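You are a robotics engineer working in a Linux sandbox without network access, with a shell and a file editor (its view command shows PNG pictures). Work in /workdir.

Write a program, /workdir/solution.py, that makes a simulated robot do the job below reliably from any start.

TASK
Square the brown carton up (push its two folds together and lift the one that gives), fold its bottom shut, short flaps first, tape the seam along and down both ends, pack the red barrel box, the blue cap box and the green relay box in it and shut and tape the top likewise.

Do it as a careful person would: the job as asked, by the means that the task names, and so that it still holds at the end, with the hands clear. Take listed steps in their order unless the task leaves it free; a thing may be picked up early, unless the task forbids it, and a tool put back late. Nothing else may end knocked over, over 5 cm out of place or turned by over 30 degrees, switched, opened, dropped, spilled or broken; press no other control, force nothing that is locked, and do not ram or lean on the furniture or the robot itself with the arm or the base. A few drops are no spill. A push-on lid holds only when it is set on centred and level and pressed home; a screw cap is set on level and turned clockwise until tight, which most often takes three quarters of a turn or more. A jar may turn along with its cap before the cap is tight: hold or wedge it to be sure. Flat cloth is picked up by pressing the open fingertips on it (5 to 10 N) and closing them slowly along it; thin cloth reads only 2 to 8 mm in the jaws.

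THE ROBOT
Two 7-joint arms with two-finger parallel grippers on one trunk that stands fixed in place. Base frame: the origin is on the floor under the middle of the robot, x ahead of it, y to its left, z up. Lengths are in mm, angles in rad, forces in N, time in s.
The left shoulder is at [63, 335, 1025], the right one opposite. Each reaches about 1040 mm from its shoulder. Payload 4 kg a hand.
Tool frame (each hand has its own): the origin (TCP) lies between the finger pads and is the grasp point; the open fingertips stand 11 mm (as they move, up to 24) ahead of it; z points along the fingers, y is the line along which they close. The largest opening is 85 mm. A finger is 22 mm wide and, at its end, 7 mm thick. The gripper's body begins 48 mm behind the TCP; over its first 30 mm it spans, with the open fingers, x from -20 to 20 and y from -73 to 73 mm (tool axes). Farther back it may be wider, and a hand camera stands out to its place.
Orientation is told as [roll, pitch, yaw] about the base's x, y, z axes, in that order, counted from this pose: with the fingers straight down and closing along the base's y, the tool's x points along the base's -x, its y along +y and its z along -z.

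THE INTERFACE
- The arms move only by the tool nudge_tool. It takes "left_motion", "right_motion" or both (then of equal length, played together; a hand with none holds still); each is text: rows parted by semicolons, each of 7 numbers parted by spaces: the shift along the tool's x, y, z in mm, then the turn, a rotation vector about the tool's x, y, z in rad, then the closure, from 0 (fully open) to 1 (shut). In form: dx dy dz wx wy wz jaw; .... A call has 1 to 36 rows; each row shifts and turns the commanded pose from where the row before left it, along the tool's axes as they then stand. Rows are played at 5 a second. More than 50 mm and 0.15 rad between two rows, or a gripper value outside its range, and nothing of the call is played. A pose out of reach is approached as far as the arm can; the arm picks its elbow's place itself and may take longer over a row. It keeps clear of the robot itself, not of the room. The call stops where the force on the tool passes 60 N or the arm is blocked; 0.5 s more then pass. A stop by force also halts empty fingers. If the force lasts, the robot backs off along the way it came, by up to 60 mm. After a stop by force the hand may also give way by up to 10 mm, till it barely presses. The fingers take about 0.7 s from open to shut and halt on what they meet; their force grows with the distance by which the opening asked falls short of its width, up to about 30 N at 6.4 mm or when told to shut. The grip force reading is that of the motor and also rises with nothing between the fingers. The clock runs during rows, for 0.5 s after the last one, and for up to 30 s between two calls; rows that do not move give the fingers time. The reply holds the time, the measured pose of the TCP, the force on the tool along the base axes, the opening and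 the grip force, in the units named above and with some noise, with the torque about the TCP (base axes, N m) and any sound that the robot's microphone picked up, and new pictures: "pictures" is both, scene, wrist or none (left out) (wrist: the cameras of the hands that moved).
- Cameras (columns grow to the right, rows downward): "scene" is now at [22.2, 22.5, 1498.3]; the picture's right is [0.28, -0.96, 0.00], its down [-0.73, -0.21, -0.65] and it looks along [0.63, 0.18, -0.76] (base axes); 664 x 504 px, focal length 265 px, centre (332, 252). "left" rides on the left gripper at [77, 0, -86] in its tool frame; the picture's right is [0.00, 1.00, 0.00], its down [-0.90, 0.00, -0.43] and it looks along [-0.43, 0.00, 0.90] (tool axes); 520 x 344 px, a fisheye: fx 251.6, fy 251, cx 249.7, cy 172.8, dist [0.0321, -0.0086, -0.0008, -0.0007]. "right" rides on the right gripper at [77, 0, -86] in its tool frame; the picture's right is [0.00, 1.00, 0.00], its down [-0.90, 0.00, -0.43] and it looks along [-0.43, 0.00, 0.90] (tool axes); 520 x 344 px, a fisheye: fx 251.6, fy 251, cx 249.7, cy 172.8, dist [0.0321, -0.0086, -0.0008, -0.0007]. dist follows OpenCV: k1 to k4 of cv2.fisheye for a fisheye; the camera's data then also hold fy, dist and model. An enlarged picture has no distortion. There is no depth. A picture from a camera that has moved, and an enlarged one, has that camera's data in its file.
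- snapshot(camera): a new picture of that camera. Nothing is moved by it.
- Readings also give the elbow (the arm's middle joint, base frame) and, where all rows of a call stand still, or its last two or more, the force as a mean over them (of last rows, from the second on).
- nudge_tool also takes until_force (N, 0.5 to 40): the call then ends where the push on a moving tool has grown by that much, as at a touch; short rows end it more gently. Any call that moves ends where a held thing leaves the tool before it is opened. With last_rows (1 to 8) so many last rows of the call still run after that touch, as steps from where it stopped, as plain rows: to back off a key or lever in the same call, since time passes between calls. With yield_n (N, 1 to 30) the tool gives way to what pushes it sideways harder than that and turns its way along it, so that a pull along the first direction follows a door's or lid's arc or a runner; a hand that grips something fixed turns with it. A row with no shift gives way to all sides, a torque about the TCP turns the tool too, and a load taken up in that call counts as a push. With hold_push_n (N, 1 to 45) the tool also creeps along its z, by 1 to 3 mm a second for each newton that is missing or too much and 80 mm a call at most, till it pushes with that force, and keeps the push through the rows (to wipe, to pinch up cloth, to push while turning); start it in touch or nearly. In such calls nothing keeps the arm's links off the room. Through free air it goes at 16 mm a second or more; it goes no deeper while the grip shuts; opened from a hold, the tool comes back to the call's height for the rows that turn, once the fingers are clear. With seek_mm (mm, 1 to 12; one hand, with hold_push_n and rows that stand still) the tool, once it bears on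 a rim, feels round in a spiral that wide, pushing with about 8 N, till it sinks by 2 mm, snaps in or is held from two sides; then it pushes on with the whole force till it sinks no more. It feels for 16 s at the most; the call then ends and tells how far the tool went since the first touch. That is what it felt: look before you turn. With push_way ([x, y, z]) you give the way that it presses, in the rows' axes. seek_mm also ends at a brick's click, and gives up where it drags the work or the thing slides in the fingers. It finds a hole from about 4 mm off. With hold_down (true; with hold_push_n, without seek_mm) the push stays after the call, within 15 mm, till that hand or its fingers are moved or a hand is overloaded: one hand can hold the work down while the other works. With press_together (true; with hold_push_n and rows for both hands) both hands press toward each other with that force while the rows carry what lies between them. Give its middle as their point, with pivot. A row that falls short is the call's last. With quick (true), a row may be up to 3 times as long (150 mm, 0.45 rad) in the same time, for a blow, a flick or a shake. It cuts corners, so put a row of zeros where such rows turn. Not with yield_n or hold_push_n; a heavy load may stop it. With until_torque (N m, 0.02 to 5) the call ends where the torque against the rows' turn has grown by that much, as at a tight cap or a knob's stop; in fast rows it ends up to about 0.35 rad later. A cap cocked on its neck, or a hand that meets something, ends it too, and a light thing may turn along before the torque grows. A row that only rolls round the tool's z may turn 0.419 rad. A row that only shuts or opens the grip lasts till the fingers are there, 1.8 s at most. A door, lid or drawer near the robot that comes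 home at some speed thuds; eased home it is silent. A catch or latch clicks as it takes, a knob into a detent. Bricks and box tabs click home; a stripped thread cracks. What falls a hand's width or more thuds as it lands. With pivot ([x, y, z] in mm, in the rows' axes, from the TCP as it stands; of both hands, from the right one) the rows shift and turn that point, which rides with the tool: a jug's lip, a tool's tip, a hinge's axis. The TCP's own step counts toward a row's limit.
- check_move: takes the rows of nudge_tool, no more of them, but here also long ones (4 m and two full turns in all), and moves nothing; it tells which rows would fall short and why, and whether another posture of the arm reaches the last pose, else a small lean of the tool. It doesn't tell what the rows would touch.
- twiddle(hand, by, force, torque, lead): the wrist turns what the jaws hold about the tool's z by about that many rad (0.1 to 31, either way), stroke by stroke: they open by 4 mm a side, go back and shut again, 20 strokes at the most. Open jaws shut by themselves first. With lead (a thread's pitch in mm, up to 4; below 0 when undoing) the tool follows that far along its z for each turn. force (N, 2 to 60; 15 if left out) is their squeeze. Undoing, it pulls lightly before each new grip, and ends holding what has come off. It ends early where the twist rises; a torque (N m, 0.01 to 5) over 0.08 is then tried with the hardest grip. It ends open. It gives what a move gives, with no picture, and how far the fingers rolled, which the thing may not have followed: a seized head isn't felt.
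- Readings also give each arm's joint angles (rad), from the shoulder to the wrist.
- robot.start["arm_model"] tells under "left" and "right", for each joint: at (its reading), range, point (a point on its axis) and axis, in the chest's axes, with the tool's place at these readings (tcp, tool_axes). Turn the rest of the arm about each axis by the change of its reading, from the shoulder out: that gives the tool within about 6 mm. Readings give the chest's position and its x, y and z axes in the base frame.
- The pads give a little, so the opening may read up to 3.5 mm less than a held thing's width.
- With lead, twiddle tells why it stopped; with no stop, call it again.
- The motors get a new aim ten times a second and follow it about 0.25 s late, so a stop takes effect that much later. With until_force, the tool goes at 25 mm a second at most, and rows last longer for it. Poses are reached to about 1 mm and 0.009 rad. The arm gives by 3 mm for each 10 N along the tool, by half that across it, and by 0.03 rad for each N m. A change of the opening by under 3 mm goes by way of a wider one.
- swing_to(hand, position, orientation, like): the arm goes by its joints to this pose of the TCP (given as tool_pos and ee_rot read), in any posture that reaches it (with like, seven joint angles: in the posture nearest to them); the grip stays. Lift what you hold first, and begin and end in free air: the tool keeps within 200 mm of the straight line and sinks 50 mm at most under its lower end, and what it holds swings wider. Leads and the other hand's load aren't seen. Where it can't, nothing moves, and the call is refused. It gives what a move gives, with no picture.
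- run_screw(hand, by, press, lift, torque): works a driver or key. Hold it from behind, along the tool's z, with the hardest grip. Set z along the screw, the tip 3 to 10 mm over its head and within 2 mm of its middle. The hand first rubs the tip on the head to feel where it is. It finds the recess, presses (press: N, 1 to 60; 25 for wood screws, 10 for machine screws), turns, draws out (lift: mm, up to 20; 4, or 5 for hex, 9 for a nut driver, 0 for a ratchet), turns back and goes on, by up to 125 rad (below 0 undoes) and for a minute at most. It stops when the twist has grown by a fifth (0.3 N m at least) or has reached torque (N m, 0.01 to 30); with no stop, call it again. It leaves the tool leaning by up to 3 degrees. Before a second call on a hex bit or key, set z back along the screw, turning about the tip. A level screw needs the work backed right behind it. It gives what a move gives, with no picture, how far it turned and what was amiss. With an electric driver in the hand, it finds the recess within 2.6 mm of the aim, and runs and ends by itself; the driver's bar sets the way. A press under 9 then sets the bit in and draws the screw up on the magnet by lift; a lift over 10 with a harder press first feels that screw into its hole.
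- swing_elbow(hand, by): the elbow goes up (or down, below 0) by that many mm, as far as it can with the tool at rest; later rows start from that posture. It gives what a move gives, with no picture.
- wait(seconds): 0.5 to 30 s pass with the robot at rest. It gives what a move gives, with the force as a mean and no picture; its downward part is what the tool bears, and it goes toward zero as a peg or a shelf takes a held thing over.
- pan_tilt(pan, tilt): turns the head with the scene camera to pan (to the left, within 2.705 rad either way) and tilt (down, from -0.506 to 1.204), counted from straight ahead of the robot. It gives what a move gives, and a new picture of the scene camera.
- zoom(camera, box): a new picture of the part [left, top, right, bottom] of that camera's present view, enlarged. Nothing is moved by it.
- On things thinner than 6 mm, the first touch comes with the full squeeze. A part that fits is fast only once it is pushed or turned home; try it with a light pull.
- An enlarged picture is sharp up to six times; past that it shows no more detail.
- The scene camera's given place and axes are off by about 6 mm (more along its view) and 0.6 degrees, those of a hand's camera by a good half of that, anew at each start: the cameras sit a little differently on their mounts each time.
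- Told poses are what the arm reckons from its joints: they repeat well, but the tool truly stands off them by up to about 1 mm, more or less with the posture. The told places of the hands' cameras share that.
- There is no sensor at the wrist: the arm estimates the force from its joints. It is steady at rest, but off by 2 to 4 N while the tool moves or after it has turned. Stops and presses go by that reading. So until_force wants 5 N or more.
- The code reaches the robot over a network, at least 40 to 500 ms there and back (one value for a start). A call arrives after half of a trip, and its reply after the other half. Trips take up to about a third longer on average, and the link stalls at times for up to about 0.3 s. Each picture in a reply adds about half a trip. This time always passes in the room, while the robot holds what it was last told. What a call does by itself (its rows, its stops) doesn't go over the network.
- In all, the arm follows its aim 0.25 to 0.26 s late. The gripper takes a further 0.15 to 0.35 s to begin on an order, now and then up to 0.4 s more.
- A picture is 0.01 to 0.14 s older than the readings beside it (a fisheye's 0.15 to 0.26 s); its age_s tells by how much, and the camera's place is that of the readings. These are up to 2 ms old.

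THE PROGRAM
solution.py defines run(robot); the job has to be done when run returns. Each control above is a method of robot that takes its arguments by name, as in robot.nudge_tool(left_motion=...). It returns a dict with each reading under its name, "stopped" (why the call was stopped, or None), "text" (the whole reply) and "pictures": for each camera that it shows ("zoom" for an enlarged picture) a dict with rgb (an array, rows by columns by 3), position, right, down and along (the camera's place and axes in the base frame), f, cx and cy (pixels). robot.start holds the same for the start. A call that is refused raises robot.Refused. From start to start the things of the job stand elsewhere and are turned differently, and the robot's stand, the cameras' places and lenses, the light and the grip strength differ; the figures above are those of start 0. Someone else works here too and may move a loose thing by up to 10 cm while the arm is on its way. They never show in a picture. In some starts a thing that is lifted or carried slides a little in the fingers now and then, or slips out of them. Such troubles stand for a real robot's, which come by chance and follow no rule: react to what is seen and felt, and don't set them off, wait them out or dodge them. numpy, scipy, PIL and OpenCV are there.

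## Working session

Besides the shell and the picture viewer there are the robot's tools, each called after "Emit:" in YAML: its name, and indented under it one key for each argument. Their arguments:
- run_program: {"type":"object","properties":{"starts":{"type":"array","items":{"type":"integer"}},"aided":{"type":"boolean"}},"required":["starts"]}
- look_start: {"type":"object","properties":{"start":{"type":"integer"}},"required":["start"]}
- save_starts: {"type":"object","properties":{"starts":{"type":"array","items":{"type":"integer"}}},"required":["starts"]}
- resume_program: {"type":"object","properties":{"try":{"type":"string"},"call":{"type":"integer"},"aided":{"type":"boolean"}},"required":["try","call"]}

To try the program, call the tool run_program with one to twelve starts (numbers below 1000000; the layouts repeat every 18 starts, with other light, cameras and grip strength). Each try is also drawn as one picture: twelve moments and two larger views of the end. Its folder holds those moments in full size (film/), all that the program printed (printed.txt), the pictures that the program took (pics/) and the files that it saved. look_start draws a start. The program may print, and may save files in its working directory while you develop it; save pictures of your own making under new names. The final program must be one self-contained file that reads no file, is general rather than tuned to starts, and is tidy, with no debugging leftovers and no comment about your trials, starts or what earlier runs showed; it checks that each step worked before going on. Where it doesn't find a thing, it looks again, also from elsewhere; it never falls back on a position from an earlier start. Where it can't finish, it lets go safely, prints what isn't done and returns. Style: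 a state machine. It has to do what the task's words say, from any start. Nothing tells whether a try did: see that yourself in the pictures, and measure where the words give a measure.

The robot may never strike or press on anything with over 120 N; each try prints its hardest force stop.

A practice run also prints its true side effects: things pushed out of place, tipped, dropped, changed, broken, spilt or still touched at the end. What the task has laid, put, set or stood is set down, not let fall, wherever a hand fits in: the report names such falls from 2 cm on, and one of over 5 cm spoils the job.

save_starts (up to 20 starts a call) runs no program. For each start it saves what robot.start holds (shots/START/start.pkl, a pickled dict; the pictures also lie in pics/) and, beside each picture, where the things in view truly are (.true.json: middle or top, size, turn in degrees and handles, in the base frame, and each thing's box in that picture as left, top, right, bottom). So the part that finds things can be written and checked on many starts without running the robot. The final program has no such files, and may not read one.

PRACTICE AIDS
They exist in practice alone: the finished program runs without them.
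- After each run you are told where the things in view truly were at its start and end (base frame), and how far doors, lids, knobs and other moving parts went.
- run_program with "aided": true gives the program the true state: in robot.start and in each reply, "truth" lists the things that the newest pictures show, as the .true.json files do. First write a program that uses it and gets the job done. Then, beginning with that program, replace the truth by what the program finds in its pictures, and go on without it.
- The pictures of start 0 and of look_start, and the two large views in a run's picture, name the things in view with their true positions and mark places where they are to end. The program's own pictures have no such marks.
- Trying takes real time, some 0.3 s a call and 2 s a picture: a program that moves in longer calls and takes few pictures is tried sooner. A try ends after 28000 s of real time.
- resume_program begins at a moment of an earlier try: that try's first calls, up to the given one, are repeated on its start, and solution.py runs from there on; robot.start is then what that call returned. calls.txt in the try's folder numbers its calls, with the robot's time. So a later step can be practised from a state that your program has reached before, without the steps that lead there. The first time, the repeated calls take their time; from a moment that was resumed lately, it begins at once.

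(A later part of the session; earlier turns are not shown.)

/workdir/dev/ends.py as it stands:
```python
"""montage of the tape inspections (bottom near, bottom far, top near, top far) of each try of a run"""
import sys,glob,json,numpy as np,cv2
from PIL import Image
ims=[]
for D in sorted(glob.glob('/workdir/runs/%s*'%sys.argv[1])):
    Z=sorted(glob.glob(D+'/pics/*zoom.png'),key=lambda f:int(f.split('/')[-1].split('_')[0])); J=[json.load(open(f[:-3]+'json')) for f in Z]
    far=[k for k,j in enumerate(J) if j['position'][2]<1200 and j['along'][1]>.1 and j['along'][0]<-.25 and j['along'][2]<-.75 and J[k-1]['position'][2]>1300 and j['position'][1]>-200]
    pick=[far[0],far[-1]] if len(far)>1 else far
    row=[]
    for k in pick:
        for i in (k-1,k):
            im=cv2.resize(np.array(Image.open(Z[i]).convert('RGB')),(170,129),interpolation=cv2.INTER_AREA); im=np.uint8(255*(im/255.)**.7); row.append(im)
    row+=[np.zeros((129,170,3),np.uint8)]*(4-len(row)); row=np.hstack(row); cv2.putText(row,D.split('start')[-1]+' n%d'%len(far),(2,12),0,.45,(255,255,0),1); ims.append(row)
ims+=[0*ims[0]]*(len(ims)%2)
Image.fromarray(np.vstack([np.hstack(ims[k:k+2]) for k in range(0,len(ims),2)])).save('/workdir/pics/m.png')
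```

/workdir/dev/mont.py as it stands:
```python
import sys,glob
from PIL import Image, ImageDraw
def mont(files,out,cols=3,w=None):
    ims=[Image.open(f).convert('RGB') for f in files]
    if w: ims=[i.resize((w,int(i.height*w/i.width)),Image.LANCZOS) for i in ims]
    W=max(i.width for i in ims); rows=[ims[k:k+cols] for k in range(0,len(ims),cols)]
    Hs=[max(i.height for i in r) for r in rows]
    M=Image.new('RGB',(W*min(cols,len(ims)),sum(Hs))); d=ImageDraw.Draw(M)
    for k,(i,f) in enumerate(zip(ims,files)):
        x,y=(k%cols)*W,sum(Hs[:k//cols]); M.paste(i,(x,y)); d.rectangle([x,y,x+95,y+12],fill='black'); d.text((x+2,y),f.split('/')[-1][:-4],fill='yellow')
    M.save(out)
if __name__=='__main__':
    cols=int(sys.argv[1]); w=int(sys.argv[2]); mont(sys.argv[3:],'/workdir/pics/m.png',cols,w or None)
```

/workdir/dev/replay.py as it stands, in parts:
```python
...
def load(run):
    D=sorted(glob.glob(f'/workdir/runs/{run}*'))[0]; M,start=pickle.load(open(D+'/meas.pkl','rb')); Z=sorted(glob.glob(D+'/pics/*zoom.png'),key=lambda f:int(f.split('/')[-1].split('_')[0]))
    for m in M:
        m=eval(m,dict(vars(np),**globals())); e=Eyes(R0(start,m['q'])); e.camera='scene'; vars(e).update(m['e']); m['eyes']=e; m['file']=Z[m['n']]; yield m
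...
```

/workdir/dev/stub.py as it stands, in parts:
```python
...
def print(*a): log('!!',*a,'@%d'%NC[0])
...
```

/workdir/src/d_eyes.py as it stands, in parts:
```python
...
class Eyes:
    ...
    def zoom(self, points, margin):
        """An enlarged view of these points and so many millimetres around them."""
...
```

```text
truly, at the start (base frame, mm): brown carton middle [490.0, -67.0, 742.0], turned -98.0 degrees; red barrel box middle [333.0, 208.0, 755.0], turned 59.0 degrees; brown carton inside top [448.0, -62.0, 818.0], turned -98.0 degrees; blue cap box middle [597.0, 112.0, 758.0], turned -18.0 degrees; green relay box middle [452.0, 252.0, 756.0], turned -124.0 degrees; brown carton back bottom flap middle [384.0, -204.0, 751.0], turned to 0.0 degrees (shut 90.0, open 0.0); brown carton back wall middle [469.0, -216.0, 751.0], turned to 178.0 degrees (shut 90.0, open 0.0); brown carton back top flap middle [555.0, -228.0, 751.0], turned to 0.0 degrees (shut 90.0, open 0.0); brown carton front bottom flap middle [404.0, -56.0, 742.0], turned to 0.0 degrees (shut 90.0, open 0.0); brown carton left bottom flap middle [413.0, -22.0, 748.0], turned to 0.0 degrees (shut 90.0, open 0.0); brown carton left wall middle [494.0, -33.0, 748.0], turned to 2.0 degrees (shut 90.0, open 0.0); brown carton front top flap middle [575.0, -79.0, 742.0], turned to 0.0 degrees (shut 90.0, open 0.0); brown carton left top flap middle [576.0, -44.0, 748.0], turned to 0.0 degrees (shut 90.0, open 0.0); red tape gun middle [459.0, -431.0, 769.0], turned 10.0 degrees
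truly, at the end (base frame, mm): brown carton middle [344.0, -14.0, 790.0], turned 22.0 degrees; red barrel box middle [301.0, -114.0, 762.0], turned -66.0 degrees; brown carton inside top [373.0, -85.0, 748.0], turned 22.0 degrees; blue cap box middle [446.0, -54.0, 765.0], turned -69.0 degrees; green relay box middle [373.0, -84.0, 760.0], turned 112.0 degrees; red tape gun middle [463.0, -429.0, 769.0], turned 10.0 degrees; brown carton back top flap middle [387.0, -121.0, 838.0], turned to 90.2 degrees (shut 90.0, open 0.0); brown carton back wall middle [402.0, -156.0, 790.0], turned to 89.9 degrees (shut 90.0, open 0.0); brown carton left top flap middle [305.0, -113.0, 834.0], turned to 90.0 degrees (shut 90.0, open 0.0); brown carton right top flap middle [441.0, -57.0, 834.0], turned to 90.0 degrees (shut 90.0, open 0.0); brown carton front top flap middle [358.0, -49.0, 838.0], turned to 90.3 degrees (shut 90.0, open 0.0); brown carton left wall middle [269.0, -127.0, 790.0], turned to 90.1 degrees (shut 90.0, open 0.0); brown carton back bottom flap middle [387.0, -121.0, 742.0], turned to 90.1 degrees (shut 90.0, open 0.0); brown carton right wall middle [476.0, -42.0, 790.0], turned to 90.1 degrees (shut 90.0, open 0.0); brown carton left bottom flap middle [305.0, -113.0, 745.0], turned to 89.8 degrees (shut 90.0, open 0.0)
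truly, parts that move: brown carton back bottom flap turns from 90 (shut) to 0 (open) degrees: 0 at the start, -0.1 to 90.5 on the way, 90.1 at the end; brown carton back wall turns from 90 (shut) to 0 (open) degrees: 178 at the start, 45 to 178 on the way, 89.9 at the end; brown carton back top flap turns from 90 (shut) to 0 (open) degrees: 0 at the start, -1.3 to 90.3 on the way, 90.2 at the end; brown carton front bottom flap turns from 90 (shut) to 0 (open) degrees: 0 at the start, 0 to 90.7 on the way, 90.1 at the end; brown carton left bottom flap turns from 90 (shut) to 0 (open) degrees: 0 at the start, -0.1 to 143.2 on the way, 89.8 at the end; brown carton left wall turns from 90 (shut) to 0 (open) degrees: 2 at the start, 2 to 135 on the way, 90.1 at the end; brown carton front top flap turns from 90 (shut) to 0 (open) degrees: 0 at the start, -2.3 to 90.4 on the way, 90.3 at the end; brown carton left top flap turns from 90 (shut) to 0 (open) degrees: 0 at the start, 0 to 126.7 on the way, 90 at the end
pack_box: the load slipped out of the left hand
pack_box: the load slipped out of the left hand

start 4022: the program ran to its end; ended at 1193 s after 492 calls; force stops 0; side effects: none; picture: runs/094_start4022/film.png
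truly, at the start (base frame, mm): red barrel box middle [365.0, 296.0, 755.0], turned 135.0 degrees; brown carton inside top [488.0, 69.0, 818.0], turned -117.0 degrees; blue cap box middle [455.0, 422.0, 758.0], turned -97.0 degrees; green relay box middle [561.0, 238.0, 756.0], turned 43.0 degrees; brown carton back bottom flap middle [380.0, -44.0, 751.0], turned to 0.0 degrees (shut 90.0, open 0.0); brown carton back wall middle [457.0, -84.0, 751.0], turned to 178.0 degrees (shut 90.0, open 0.0); brown carton front bottom flap middle [449.0, 89.0, 742.0], turned to 0.0 degrees (shut 90.0, open 0.0); brown carton left bottom flap middle [468.0, 118.0, 748.0], turned to 0.0 degrees (shut 90.0, open 0.0); brown carton back top flap middle [534.0, -123.0, 751.0], turned to 0.0 degrees (shut 90.0, open 0.0); brown carton left wall middle [542.0, 81.0, 748.0], turned to 2.0 degrees (shut 90.0, open 0.0); brown carton front top flap middle [602.0, 10.0, 742.0], turned to 0.0 degrees (shut 90.0, open 0.0); brown carton left top flap middle [615.0, 43.0, 748.0], turned to 0.0 degrees (shut 90.0, open 0.0); red tape gun middle [509.0, -331.0, 769.0], turned 10.0 degrees
truly, at the end (base frame, mm): brown carton middle [404.0, 27.0, 790.0], turned 14.0 degrees; red barrel box middle [347.0, -63.0, 762.0], turned 106.0 degrees; brown carton inside top [423.0, -47.0, 748.0], turned 14.0 degrees; blue cap box middle [501.0, -27.0, 765.0], turned 103.0 degrees; green relay box middle [424.0, -48.0, 760.0], turned -76.0 degrees; red tape gun middle [516.0, -328.0, 769.0], turned 10.0 degrees; brown carton back top flap middle [435.0, -84.0, 838.0], turned to 90.2 degrees (shut 90.0, open 0.0); brown carton back wall middle [445.0, -121.0, 790.0], turned to 91.1 degrees (shut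 90.0, open 0.0); brown carton left top flap middle [353.0, -65.0, 834.0], turned to 90.0 degrees (shut 90.0, open 0.0); wide-bore barrel middle [500.0, -560.0, 752.0], turned -90.0 degrees; brown carton right top flap middle [496.0, -29.0, 834.0], turned to 90.0 degrees (shut 90.0, open 0.0); brown carton left wall middle [316.0, -75.0, 790.0], turned to 88.9 degrees (shut 90.0, open 0.0); brown carton front top flap middle [414.0, -10.0, 838.0], turned to 90.3 degrees (shut 90.0, open 0.0); brown carton back bottom flap middle [435.0, -84.0, 742.0], turned to 90.1 degrees (shut 90.0, open 0.0); wide-bore barrel middle [430.0, -630.0, 752.0], turned -10.0 degrees
truly, parts that move: brown carton back bottom flap turns from 90 (shut) to 0 (open) degrees: 0 at the start, 0 to 90.5 on the way, 90.1 at the end; brown carton back wall turns from 90 (shut) to 0 (open) degrees: 178 at the start, 45.4 to 178 on the way, 91.1 at the end; brown carton front bottom flap turns from 90 (shut) to 0 (open) degrees: 0 at the start, 0 to 90.6 on the way, 90.1 at the end; brown carton left bottom flap turns from 90 (shut) to 0 (open) degrees: 0 at the start, -0.5 to 149.3 on the way, 89.8 at the end; brown carton back top flap turns from 90 (shut) to 0 (open) degrees: 0 at the start, -1.3 to 90.3 on the way, 90.2 at the end; brown carton left wall turns from 90 (shut) to 0 (open) degrees: 2 at the start, 2 to 134.6 on the way, 88.9 at the end; brown carton front top flap turns from 90 (shut) to 0 (open) degrees: 0 at the start, -2.2 to 90.4 on the way, 90.3 at the end; brown carton left top flap turns from 90 (shut) to 0 (open) degrees: 0 at the start, 0 to 126.4 on the way, 90 at the end

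start 4024: the program ran to its end; ended at 1289 s after 530 calls; force stops 0; side effects: none; picture: runs/094_start4024/film.png
truly, at the start (base frame, mm): brown carton middle [626.0, -5.0, 742.0], turned -74.0 degrees; red barrel box middle [527.0, 199.0, 755.0], turned -140.0 degrees; brown carton inside top [586.0, -16.0, 818.0], turned -74.0 degrees; blue cap box middle [683.0, 193.0, 758.0], turned 76.0 degrees; green relay box middle [681.0, 364.0, 756.0], turned 117.0 degrees; brown carton back bottom flap middle [583.0, -172.0, 751.0], turned to 0.0 degrees (shut 90.0, open 0.0); brown carton front bottom flap middle [543.0, -28.0, 742.0], turned to 0.0 degrees (shut 90.0, open 0.0); brown carton left bottom flap middle [537.0, 7.0, 748.0], turned to 0.0 degrees (shut 90.0, open 0.0); brown carton back wall middle [666.0, -149.0, 751.0], turned to 178.0 degrees (shut 90.0, open 0.0); brown carton left wall middle [617.0, 29.0, 748.0], turned to 2.0 degrees (shut 90.0, open 0.0); brown carton back top flap middle [749.0, -126.0, 751.0], turned to 0.0 degrees (shut 90.0, open 0.0); brown carton front top flap middle [709.0, 19.0, 742.0], turned to 0.0 degrees (shut 90.0, open 0.0); brown carton left top flap middle [696.0, 51.0, 748.0], turned to 0.0 degrees (shut 90.0, open 0.0); red tape gun middle [659.0, -381.0, 769.0], turned 10.0 degrees
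truly, at the end (base frame, mm): brown carton middle [588.0, -7.0, 790.0], turned -9.0 degrees; red barrel box middle [499.0, -68.0, 762.0], turned 83.0 degrees; brown carton inside top [576.0, -83.0, 748.0], turned -9.0 degrees; blue cap box middle [654.0, -94.0, 765.0], turned -100.0 degrees; green relay box middle [576.0, -83.0, 760.0], turned -99.0 degrees; brown carton back top flap middle [569.0, -121.0, 838.0], turned to 90.2 degrees (shut 90.0, open 0.0); brown carton back wall middle [563.0, -159.0, 790.0], turned to 90.1 degrees (shut 90.0, open 0.0); brown carton left top flap middle [503.0, -71.0, 834.0], turned to 90.0 degrees (shut 90.0, open 0.0); red tape gun middle [661.0, -381.0, 769.0], turned 10.0 degrees; brown carton left wall middle [465.0, -65.0, 790.0], turned to 89.9 degrees (shut 90.0, open 0.0); brown carton right top flap middle [648.0, -95.0, 834.0], turned to 90.0 degrees (shut 90.0, open 0.0); brown carton front top flap middle [582.0, -45.0, 838.0], turned to 90.3 degrees (shut 90.0, open 0.0); brown carton back bottom flap middle [569.0, -121.0, 742.0], turned to 90.0 degrees (shut 90.0, open 0.0); brown carton left bottom flap middle [503.0, -71.0, 745.0], turned to 89.7 degrees (shut 90.0, open 0.0)
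truly, parts that move: brown carton back bottom flap turns from 90 (shut) to 0 (open) degrees: 0 at the start, -0.1 to 90.4 on the way, 90 at the end; brown carton front bottom flap turns from 90 (shut) to 0 (open) degrees: 0 at the start, 0 to 90.4 on the way, 90 at the end; brown carton left bottom flap turns from 90 (shut) to 0 (open) degrees: 0 at the start, -0.4 to 145.8 on the way, 89.7 at the end; brown carton back wall turns from 90 (shut) to 0 (open) degrees: 178 at the start, 45 to 178 on the way, 90.1 at the end; brown carton left wall turns from 90 (shut) to 0 (open) degrees: 2 at the start, 2 to 135 on the way, 89.9 at the end; brown carton back top flap turns from 90 (shut) to 0 (open) degrees: 0 at the start, -1.3 to 90.3 on the way, 90.2 at the end; brown carton front top flap turns from 90 (shut) to 0 (open) degrees: 0 at the start, -1.8 to 90.3 on the way, 90.3 at the end; brown carton left top flap turns from 90 (shut) to 0 (open) degrees: 0 at the start, 0 to 126 on the way, 90 at the end
pack_box: the load slipped out of the left hand
pack_box: the load slipped out of the left hand
```

```bash
cd /workdir && cp -r src bak/src094 && cp solution.py bak/solution094.py; python3 dev/legs.py 094; cp pics/m.png pics/legs.png; python3 dev/ends.py 094
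```

```text
(no output)
```

View /workdir/pics/legs.png

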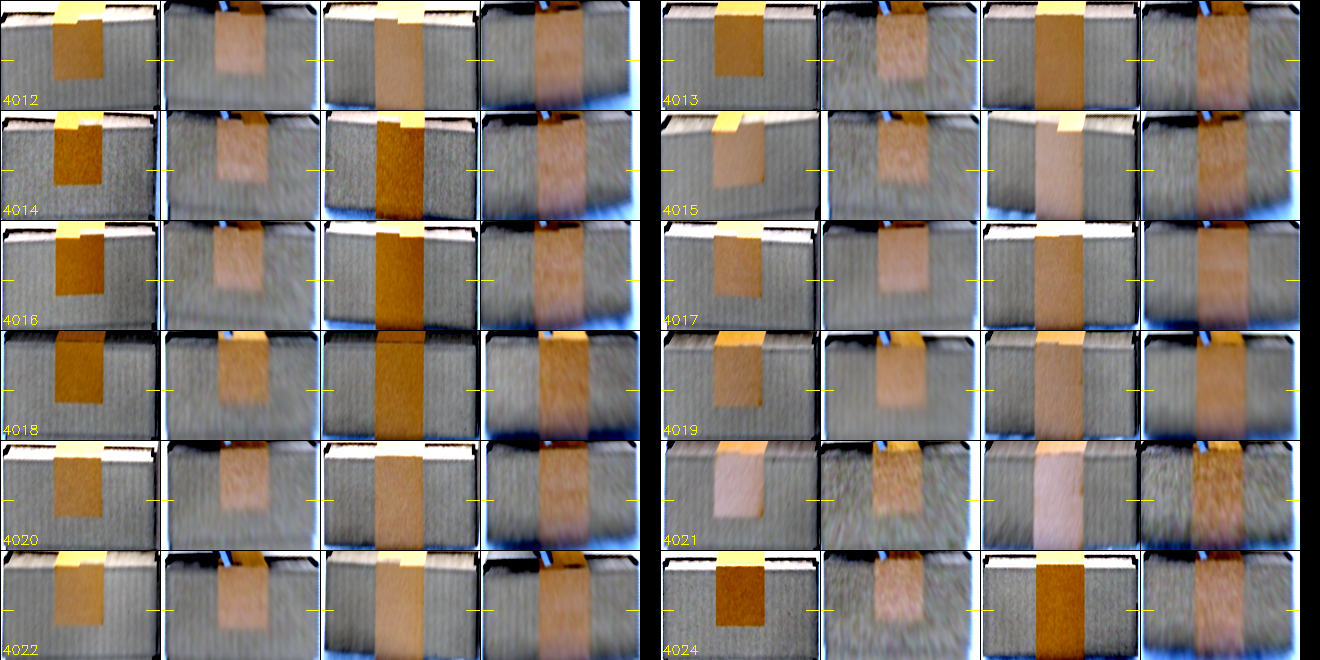

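View /workdir/pics/m.png

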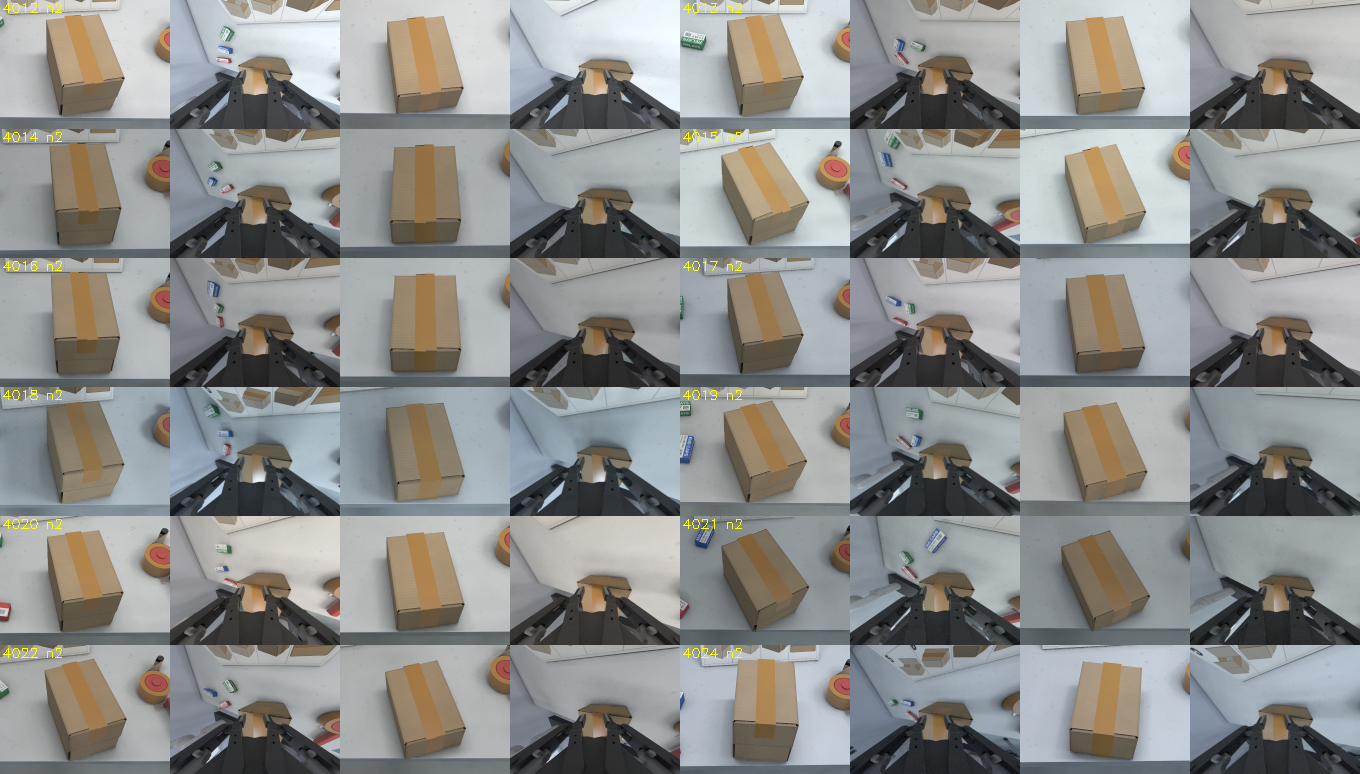

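View /workdir/runs/094_start4012/film.png

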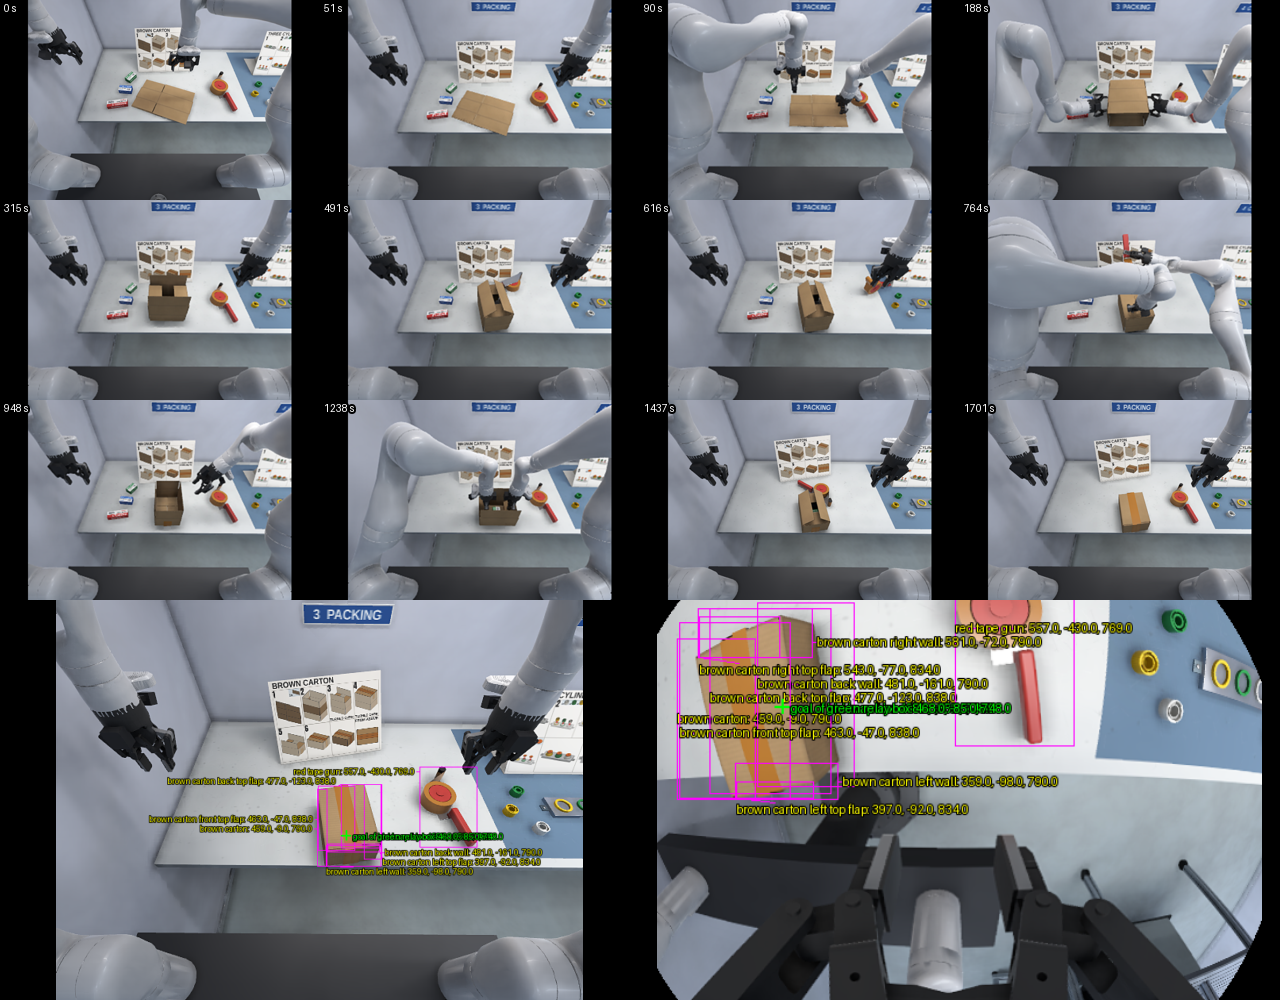

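```bash
cd /workdir && python3 - <<'EOF'
import glob,json
D='runs/094_start4015/pics/'
Z=sorted(glob.glob(D+'*zoom.png'),key=lambda f:int(f.split('/')[-1].split('_')[0]))
print(' '.join(f.split('/')[-1][:3]+('s' if json.load(open(f[:-3]+'json'))['position'][2]>1300 else 'h') for f in Z[-42:]))
EOF
```

```text
471s 472s 473s 479s 487s 494s 511s 512s 513s 514s 518s 521h 525h 526s 532h 534h 536h 538h 544h 553h 575s 576s 577s 578s 579s 580s 581s 585s 588h 592h 593s 600h 602h 604h 606h 611h 620h 642s 643s 644s 645s 648h
```

```bash
cd /workdir && P=runs/094_start4015/pics; python3 dev/mont.py 4 340 $P/518_zoom.png $P/526_zoom.png $P/575_zoom.png $P/578_zoom.png $P/521_zoom.png $P/538_zoom.png $P/544_zoom.png $P/553_zoom.png $P/588_zoom.png $P/606_zoom.png $P/620_zoom.png $P/645_zoom.png
```

```text
(no output)
```

View /workdir/pics/m.png

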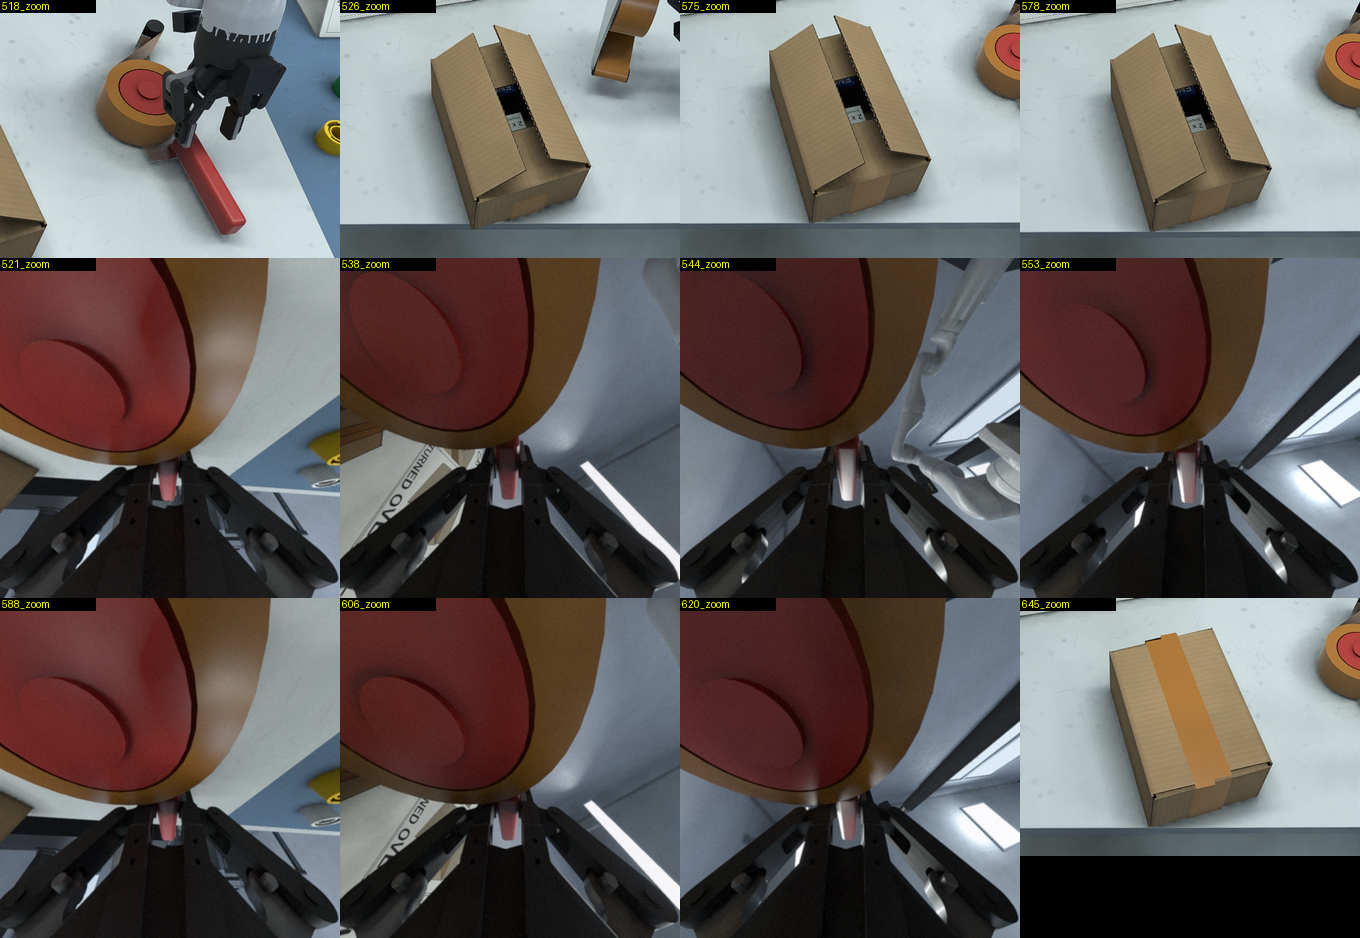

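Emit:
run_program:
  starts: [51230,61231,71232,81233,91234,101235,211236,321237,431238,541239,651240,761241]

```text
start 51230: the program ran to its end; ended at 1116 s after 475 calls; force stops 0; side effects: none; picture: runs/095_start51230/film.png
truly, at the start (base frame, mm): brown carton middle [609.0, 67.0, 742.0], turned -91.0 degrees; red barrel box middle [492.0, 369.0, 755.0], turned 170.0 degrees; brown carton inside top [566.0, 67.0, 818.0], turned -91.0 degrees; blue cap box middle [788.0, 323.0, 758.0], turned -32.0 degrees; green relay box middle [647.0, 330.0, 756.0], turned 145.0 degrees; brown carton back bottom flap middle [521.0, -83.0, 751.0], turned to 0.0 degrees (shut 90.0, open 0.0); brown carton front bottom flap middle [522.0, 67.0, 742.0], turned to 0.0 degrees (shut 90.0, open 0.0); brown carton left bottom flap middle [526.0, 102.0, 748.0], turned to 0.0 degrees (shut 90.0, open 0.0); brown carton back wall middle [607.0, -83.0, 751.0], turned to 178.0 degrees (shut 90.0, open 0.0); brown carton left wall middle [609.0, 102.0, 748.0], turned to 2.0 degrees (shut 90.0, open 0.0)
truly, at the end (base frame, mm): brown carton middle [522.0, 31.0, 790.0], turned -2.0 degrees; red barrel box middle [443.0, -44.0, 762.0], turned 90.0 degrees; brown carton inside top [520.0, -46.0, 748.0], turned -2.0 degrees; blue cap box middle [601.0, -49.0, 765.0], turned -93.0 degrees; green relay box middle [522.0, -48.0, 760.0], turned 88.0 degrees; brown carton back top flap middle [524.0, -85.0, 838.0], turned to 90.2 degrees (shut 90.0, open 0.0); red tape gun middle [608.0, -332.0, 769.0], turned 10.0 degrees; brown carton back wall middle [523.0, -123.0, 790.0], turned to 92.2 degrees (shut 90.0, open 0.0); brown carton left top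 flap middle [449.0, -42.0, 834.0], turned to 90.0 degrees (shut 90.0, open 0.0); brown carton right top flap middle [596.0, -50.0, 834.0], turned to 90.0 degrees (shut 90.0, open 0.0); brown carton left wall middle [411.0, -43.0, 790.0], turned to 87.8 degrees (shut 90.0, open 0.0); wide-bore barrel middle [600.0, -560.0, 752.0], turned -90.0 degrees; brown carton front top flap middle [521.0, -8.0, 838.0], turned to 90.3 degrees (shut 90.0, open 0.0); brown carton back bottom flap middle [524.0, -85.0, 742.0], turned to 90.0 degrees (shut 90.0, open 0.0)
truly, parts that move: brown carton back bottom flap turns from 90 (shut) to 0 (open) degrees: 0 at the start, -0.4 to 90.4 on the way, 90 at the end; brown carton front bottom flap turns from 90 (shut) to 0 (open) degrees: 0 at the start, 0 to 90.4 on the way, 90 at the end; brown carton left bottom flap turns from 90 (shut) to 0 (open) degrees: 0 at the start, -0.4 to 147.9 on the way, 89.7 at the end; brown carton back wall turns from 90 (shut) to 0 (open) degrees: 178 at the start, 46.4 to 178 on the way, 92.2 at the end; brown carton left wall turns from 90 (shut) to 0 (open) degrees: 2 at the start, 2 to 133.6 on the way, 87.8 at the end; brown carton right bottom flap turns from 90 (shut) to 0 (open) degrees: -0 at the start, -0.3 to 151.9 on the way, 89.7 at the end; brown carton left top flap turns from 90 (shut) to 0 (open) degrees: 0 at the start, 0 to 125.6 on the way, 90 at the end; brown carton front top flap turns from 90 (shut) to 0 (open) degrees: 0 at the start, -2.1 to 90.3 on the way, 90.3 at the end

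start 61231: the program ran to its end; ended at 1221 s after 485 calls; force stops 0; side effects: none; picture: runs/095_start61231/film.png
truly, at the start (base frame, mm): brown carton middle [537.0, -40.0, 742.0], turned -83.0 degrees; red barrel box middle [618.0, 138.0, 755.0], turned 4.0 degrees; brown carton inside top [495.0, -45.0, 818.0], turned -83.0 degrees; blue cap box middle [691.0, 259.0, 758.0], turned 36.0 degrees; green relay box middle [572.0, 396.0, 756.0], turned 120.0 degrees; brown carton back wall middle [557.0, -189.0, 751.0], turned to 178.0 degrees (shut 90.0, open 0.0); brown carton back bottom flap middle [471.0, -200.0, 751.0], turned to 0.0 degrees (shut 90.0, open 0.0); brown carton back top flap middle [642.0, -177.0, 751.0], turned to 0.0 degrees (shut 90.0, open 0.0); brown carton front bottom flap middle [452.0, -51.0, 742.0], turned to 0.0 degrees (shut 90.0, open 0.0); brown carton left wall middle [533.0, -5.0, 748.0], turned to 2.0 degrees (shut 90.0, open 0.0); brown carton left bottom flap middle [451.0, -16.0, 748.0], turned to 0.0 degrees (shut 90.0, open 0.0); brown carton front top flap middle [623.0, -29.0, 742.0], turned to 0.0 degrees (shut 90.0, open 0.0); brown carton left top flap middle [614.0, 6.0, 748.0], turned to 0.0 degrees (shut 90.0, open 0.0); red tape gun middle [559.0, -381.0, 769.0], turned 10.0 degrees; leaflet middle [867.0, -10.0, 873.0], turned -92.0 degrees
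truly, at the end (base frame, mm): brown carton middle [467.0, -10.0, 790.0], turned 7.0 degrees; red barrel box middle [399.0, -96.0, 762.0], turned -81.0 degrees; brown carton inside top [475.0, -86.0, 748.0], turned 7.0 degrees; blue cap box middle [556.0, -78.0, 765.0], turned -85.0 degrees; green relay box middle [476.0, -85.0, 760.0], turned -83.0 degrees; brown carton back top flap middle [481.0, -125.0, 838.0], turned to 90.2 degrees (shut 90.0, open 0.0); brown carton back wall middle [485.0, -163.0, 790.0], turned to 90.4 degrees (shut 90.0, open 0.0); red tape gun middle [563.0, -381.0, 769.0], turned 10.0 degrees; brown carton left top flap middle [403.0, -94.0, 834.0], turned to 90.0 degrees (shut 90.0, open 0.0); brown carton right top flap middle [549.0, -78.0, 834.0], turned to 90.0 degrees (shut 90.0, open 0.0); brown carton front top flap middle [471.0, -48.0, 838.0], turned to 90.3 degrees (shut 90.0, open 0.0); brown carton left wall middle [365.0, -99.0, 790.0], turned to 89.6 degrees (shut 90.0, open 0.0); brown carton back bottom flap middle [481.0, -125.0, 742.0], turned to 90.0 degrees (shut 90.0, open 0.0); brown carton left bottom flap middle [403.0, -94.0, 745.0], turned to 89.7 degrees (shut 90.0, open 0.0); brown carton right wall middle [587.0, -74.0, 790.0], turned to 89.6 degrees (shut 90.0, open 0.0); wide-bore barrel middle [550.0, -610.0, 752.0], turned -90.0 degrees
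truly, parts that move: brown carton back wall turns from 90 (shut) to 0 (open) degrees: 178 at the start, 45 to 178 on the way, 90.4 at the end; brown carton back bottom flap turns from 90 (shut) to 0 (open) degrees: 0 at the start, -0.4 to 90.5 on the way, 90 at the end; brown carton back top flap turns from 90 (shut) to 0 (open) degrees: 0 at the start, -1.5 to 90.3 on the way, 90.2 at the end; brown carton front bottom flap turns from 90 (shut) to 0 (open) degrees: 0 at the start, 0 to 90.5 on the way, 90 at the end; brown carton left wall turns from 90 (shut) to 0 (open) degrees: 2 at the start, 2 to 135 on the way, 89.6 at the end; brown carton left bottom flap turns from 90 (shut) to 0 (open) degrees: 0 at the start, 0 to 148.6 on the way, 89.7 at the end; brown carton front top flap turns from 90 (shut) to 0 (open) degrees: 0 at the start, -2.2 to 90.3 on the way, 90.3 at the end; brown carton left top flap turns from 90 (shut) to 0 (open) degrees: 0 at the start, 0 to 126 on the way, 90 at the end

start 71232: the program ran to its end; ended at 1187 s after 478 calls; force stops 0; side effects: none; picture: runs/095_start71232/film.png
truly, at the start (base frame, mm): brown carton middle [587.0, 12.0, 742.0], turned -73.0 degrees; red barrel box middle [417.0, 188.0, 755.0], turned -97.0 degrees; brown carton inside top [547.0, -1.0, 818.0], turned -73.0 degrees; blue cap box middle [542.0, 264.0, 758.0], turned 111.0 degrees; green relay box middle [701.0, 217.0, 756.0], turned 92.0 degrees; brown carton back bottom flap middle [549.0, -157.0, 751.0], turned to 0.0 degrees (shut 90.0, open 0.0); brown carton front bottom flap middle [504.0, -14.0, 742.0], turned to 0.0 degrees (shut 90.0, open 0.0); brown carton left bottom flap middle [498.0, 21.0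, 748.0], turned to 0.0 degrees (shut 90.0, open 0.0); brown carton back wall middle [632.0, -131.0, 751.0], turned to 178.0 degrees (shut 90.0, open 0.0); brown carton left wall middle [576.0, 45.0, 748.0], turned to 2.0 degrees (shut 90.0, open 0.0); brown carton back top flap middle [714.0, -106.0, 751.0], turned to 0.0 degrees (shut 90.0, open 0.0); brown carton left top flap middle [655.0, 70.0, 748.0], turned to 0.0 degrees (shut 90.0, open 0.0); brown carton front top flap middle [669.0, 38.0, 742.0], turned to 0.0 degrees (shut 90.0, open 0.0); red tape gun middle [559.0, -381.0, 769.0], turned 10.0 degrees
truly, at the end (base frame, mm): brown carton middle [468.0, -9.0, 790.0], turned 6.0 degrees; red barrel box middle [398.0, -93.0, 762.0], turned 99.0 degrees; brown carton inside top [477.0, -85.0, 748.0], turned 6.0 degrees; blue cap box middle [555.0, -73.0, 765.0], turned -84.0 degrees; green relay box middle [476.0, -83.0, 760.0], turned -83.0 degrees; brown carton back top flap middle [479.0, -124.0, 838.0], turned to 90.2 degrees (shut 90.0, open 0.0); brown carton back wall middle [484.0, -162.0, 790.0], turned to 89.4 degrees (shut 90.0, open 0.0); red tape gun middle [565.0, -379.0, 769.0], turned 10.0 degrees; brown carton left top flap middle [403.0, -94.0, 834.0], turned to 90.0 degrees (shut 90.0, open 0.0); brown carton right top flap middle [549.0, -77.0, 834.0], turned to 90.0 degrees (shut 90.0, open 0.0); brown carton front top flap middle [472.0, -47.0, 838.0], turned to 90.3 degrees (shut 90.0, open 0.0); brown carton left wall middle [365.0, -98.0, 790.0], turned to 90.6 degrees (shut 90.0, open 0.0); brown carton back bottom flap middle [479.0, -124.0, 742.0], turned to 90.1 degrees (shut 90.0, open 0.0); brown carton left bottom flap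 middle [403.0, -94.0, 745.0], turned to 89.7 degrees (shut 90.0, open 0.0); brown carton right wall middle [587.0, -73.0, 790.0], turned to 90.6 degrees (shut 90.0, open 0.0); wide-bore barrel middle [550.0, -610.0, 752.0], turned -90.0 degrees
truly, parts that move: brown carton back bottom flap turns from 90 (shut) to 0 (open) degrees: 0 at the start, 0 to 90.4 on the way, 90.1 at the end; brown carton front bottom flap turns from 90 (shut) to 0 (open) degrees: 0 at the start, 0 to 90.4 on the way, 90.1 at the end; brown carton left bottom flap turns from 90 (shut) to 0 (open) degrees: 0 at the start, -0.3 to 149 on the way, 89.7 at the end; brown carton back wall turns from 90 (shut) to 0 (open) degrees: 178 at the start, 45 to 178 on the way, 89.4 at the end; brown carton left wall turns from 90 (shut) to 0 (open) degrees: 2 at the start, 2 to 135 on the way, 90.6 at the end; brown carton back top flap turns from 90 (shut) to 0 (open) degrees: 0 at the start, -1.8 to 90.3 on the way, 90.2 at the end; brown carton left top flap turns from 90 (shut) to 0 (open) degrees: 0 at the start, 0 to 126.9 on the way, 90 at the end; brown carton front top flap turns from 90 (shut) to 0 (open) degrees: 0 at the start, -1.7 to 90.3 on the way, 90.3 at the end

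start 81233: the program ran to its end; ended at 1205 s after 484 calls; force stops 0; side effects: none; picture: runs/095_start81233/film.png
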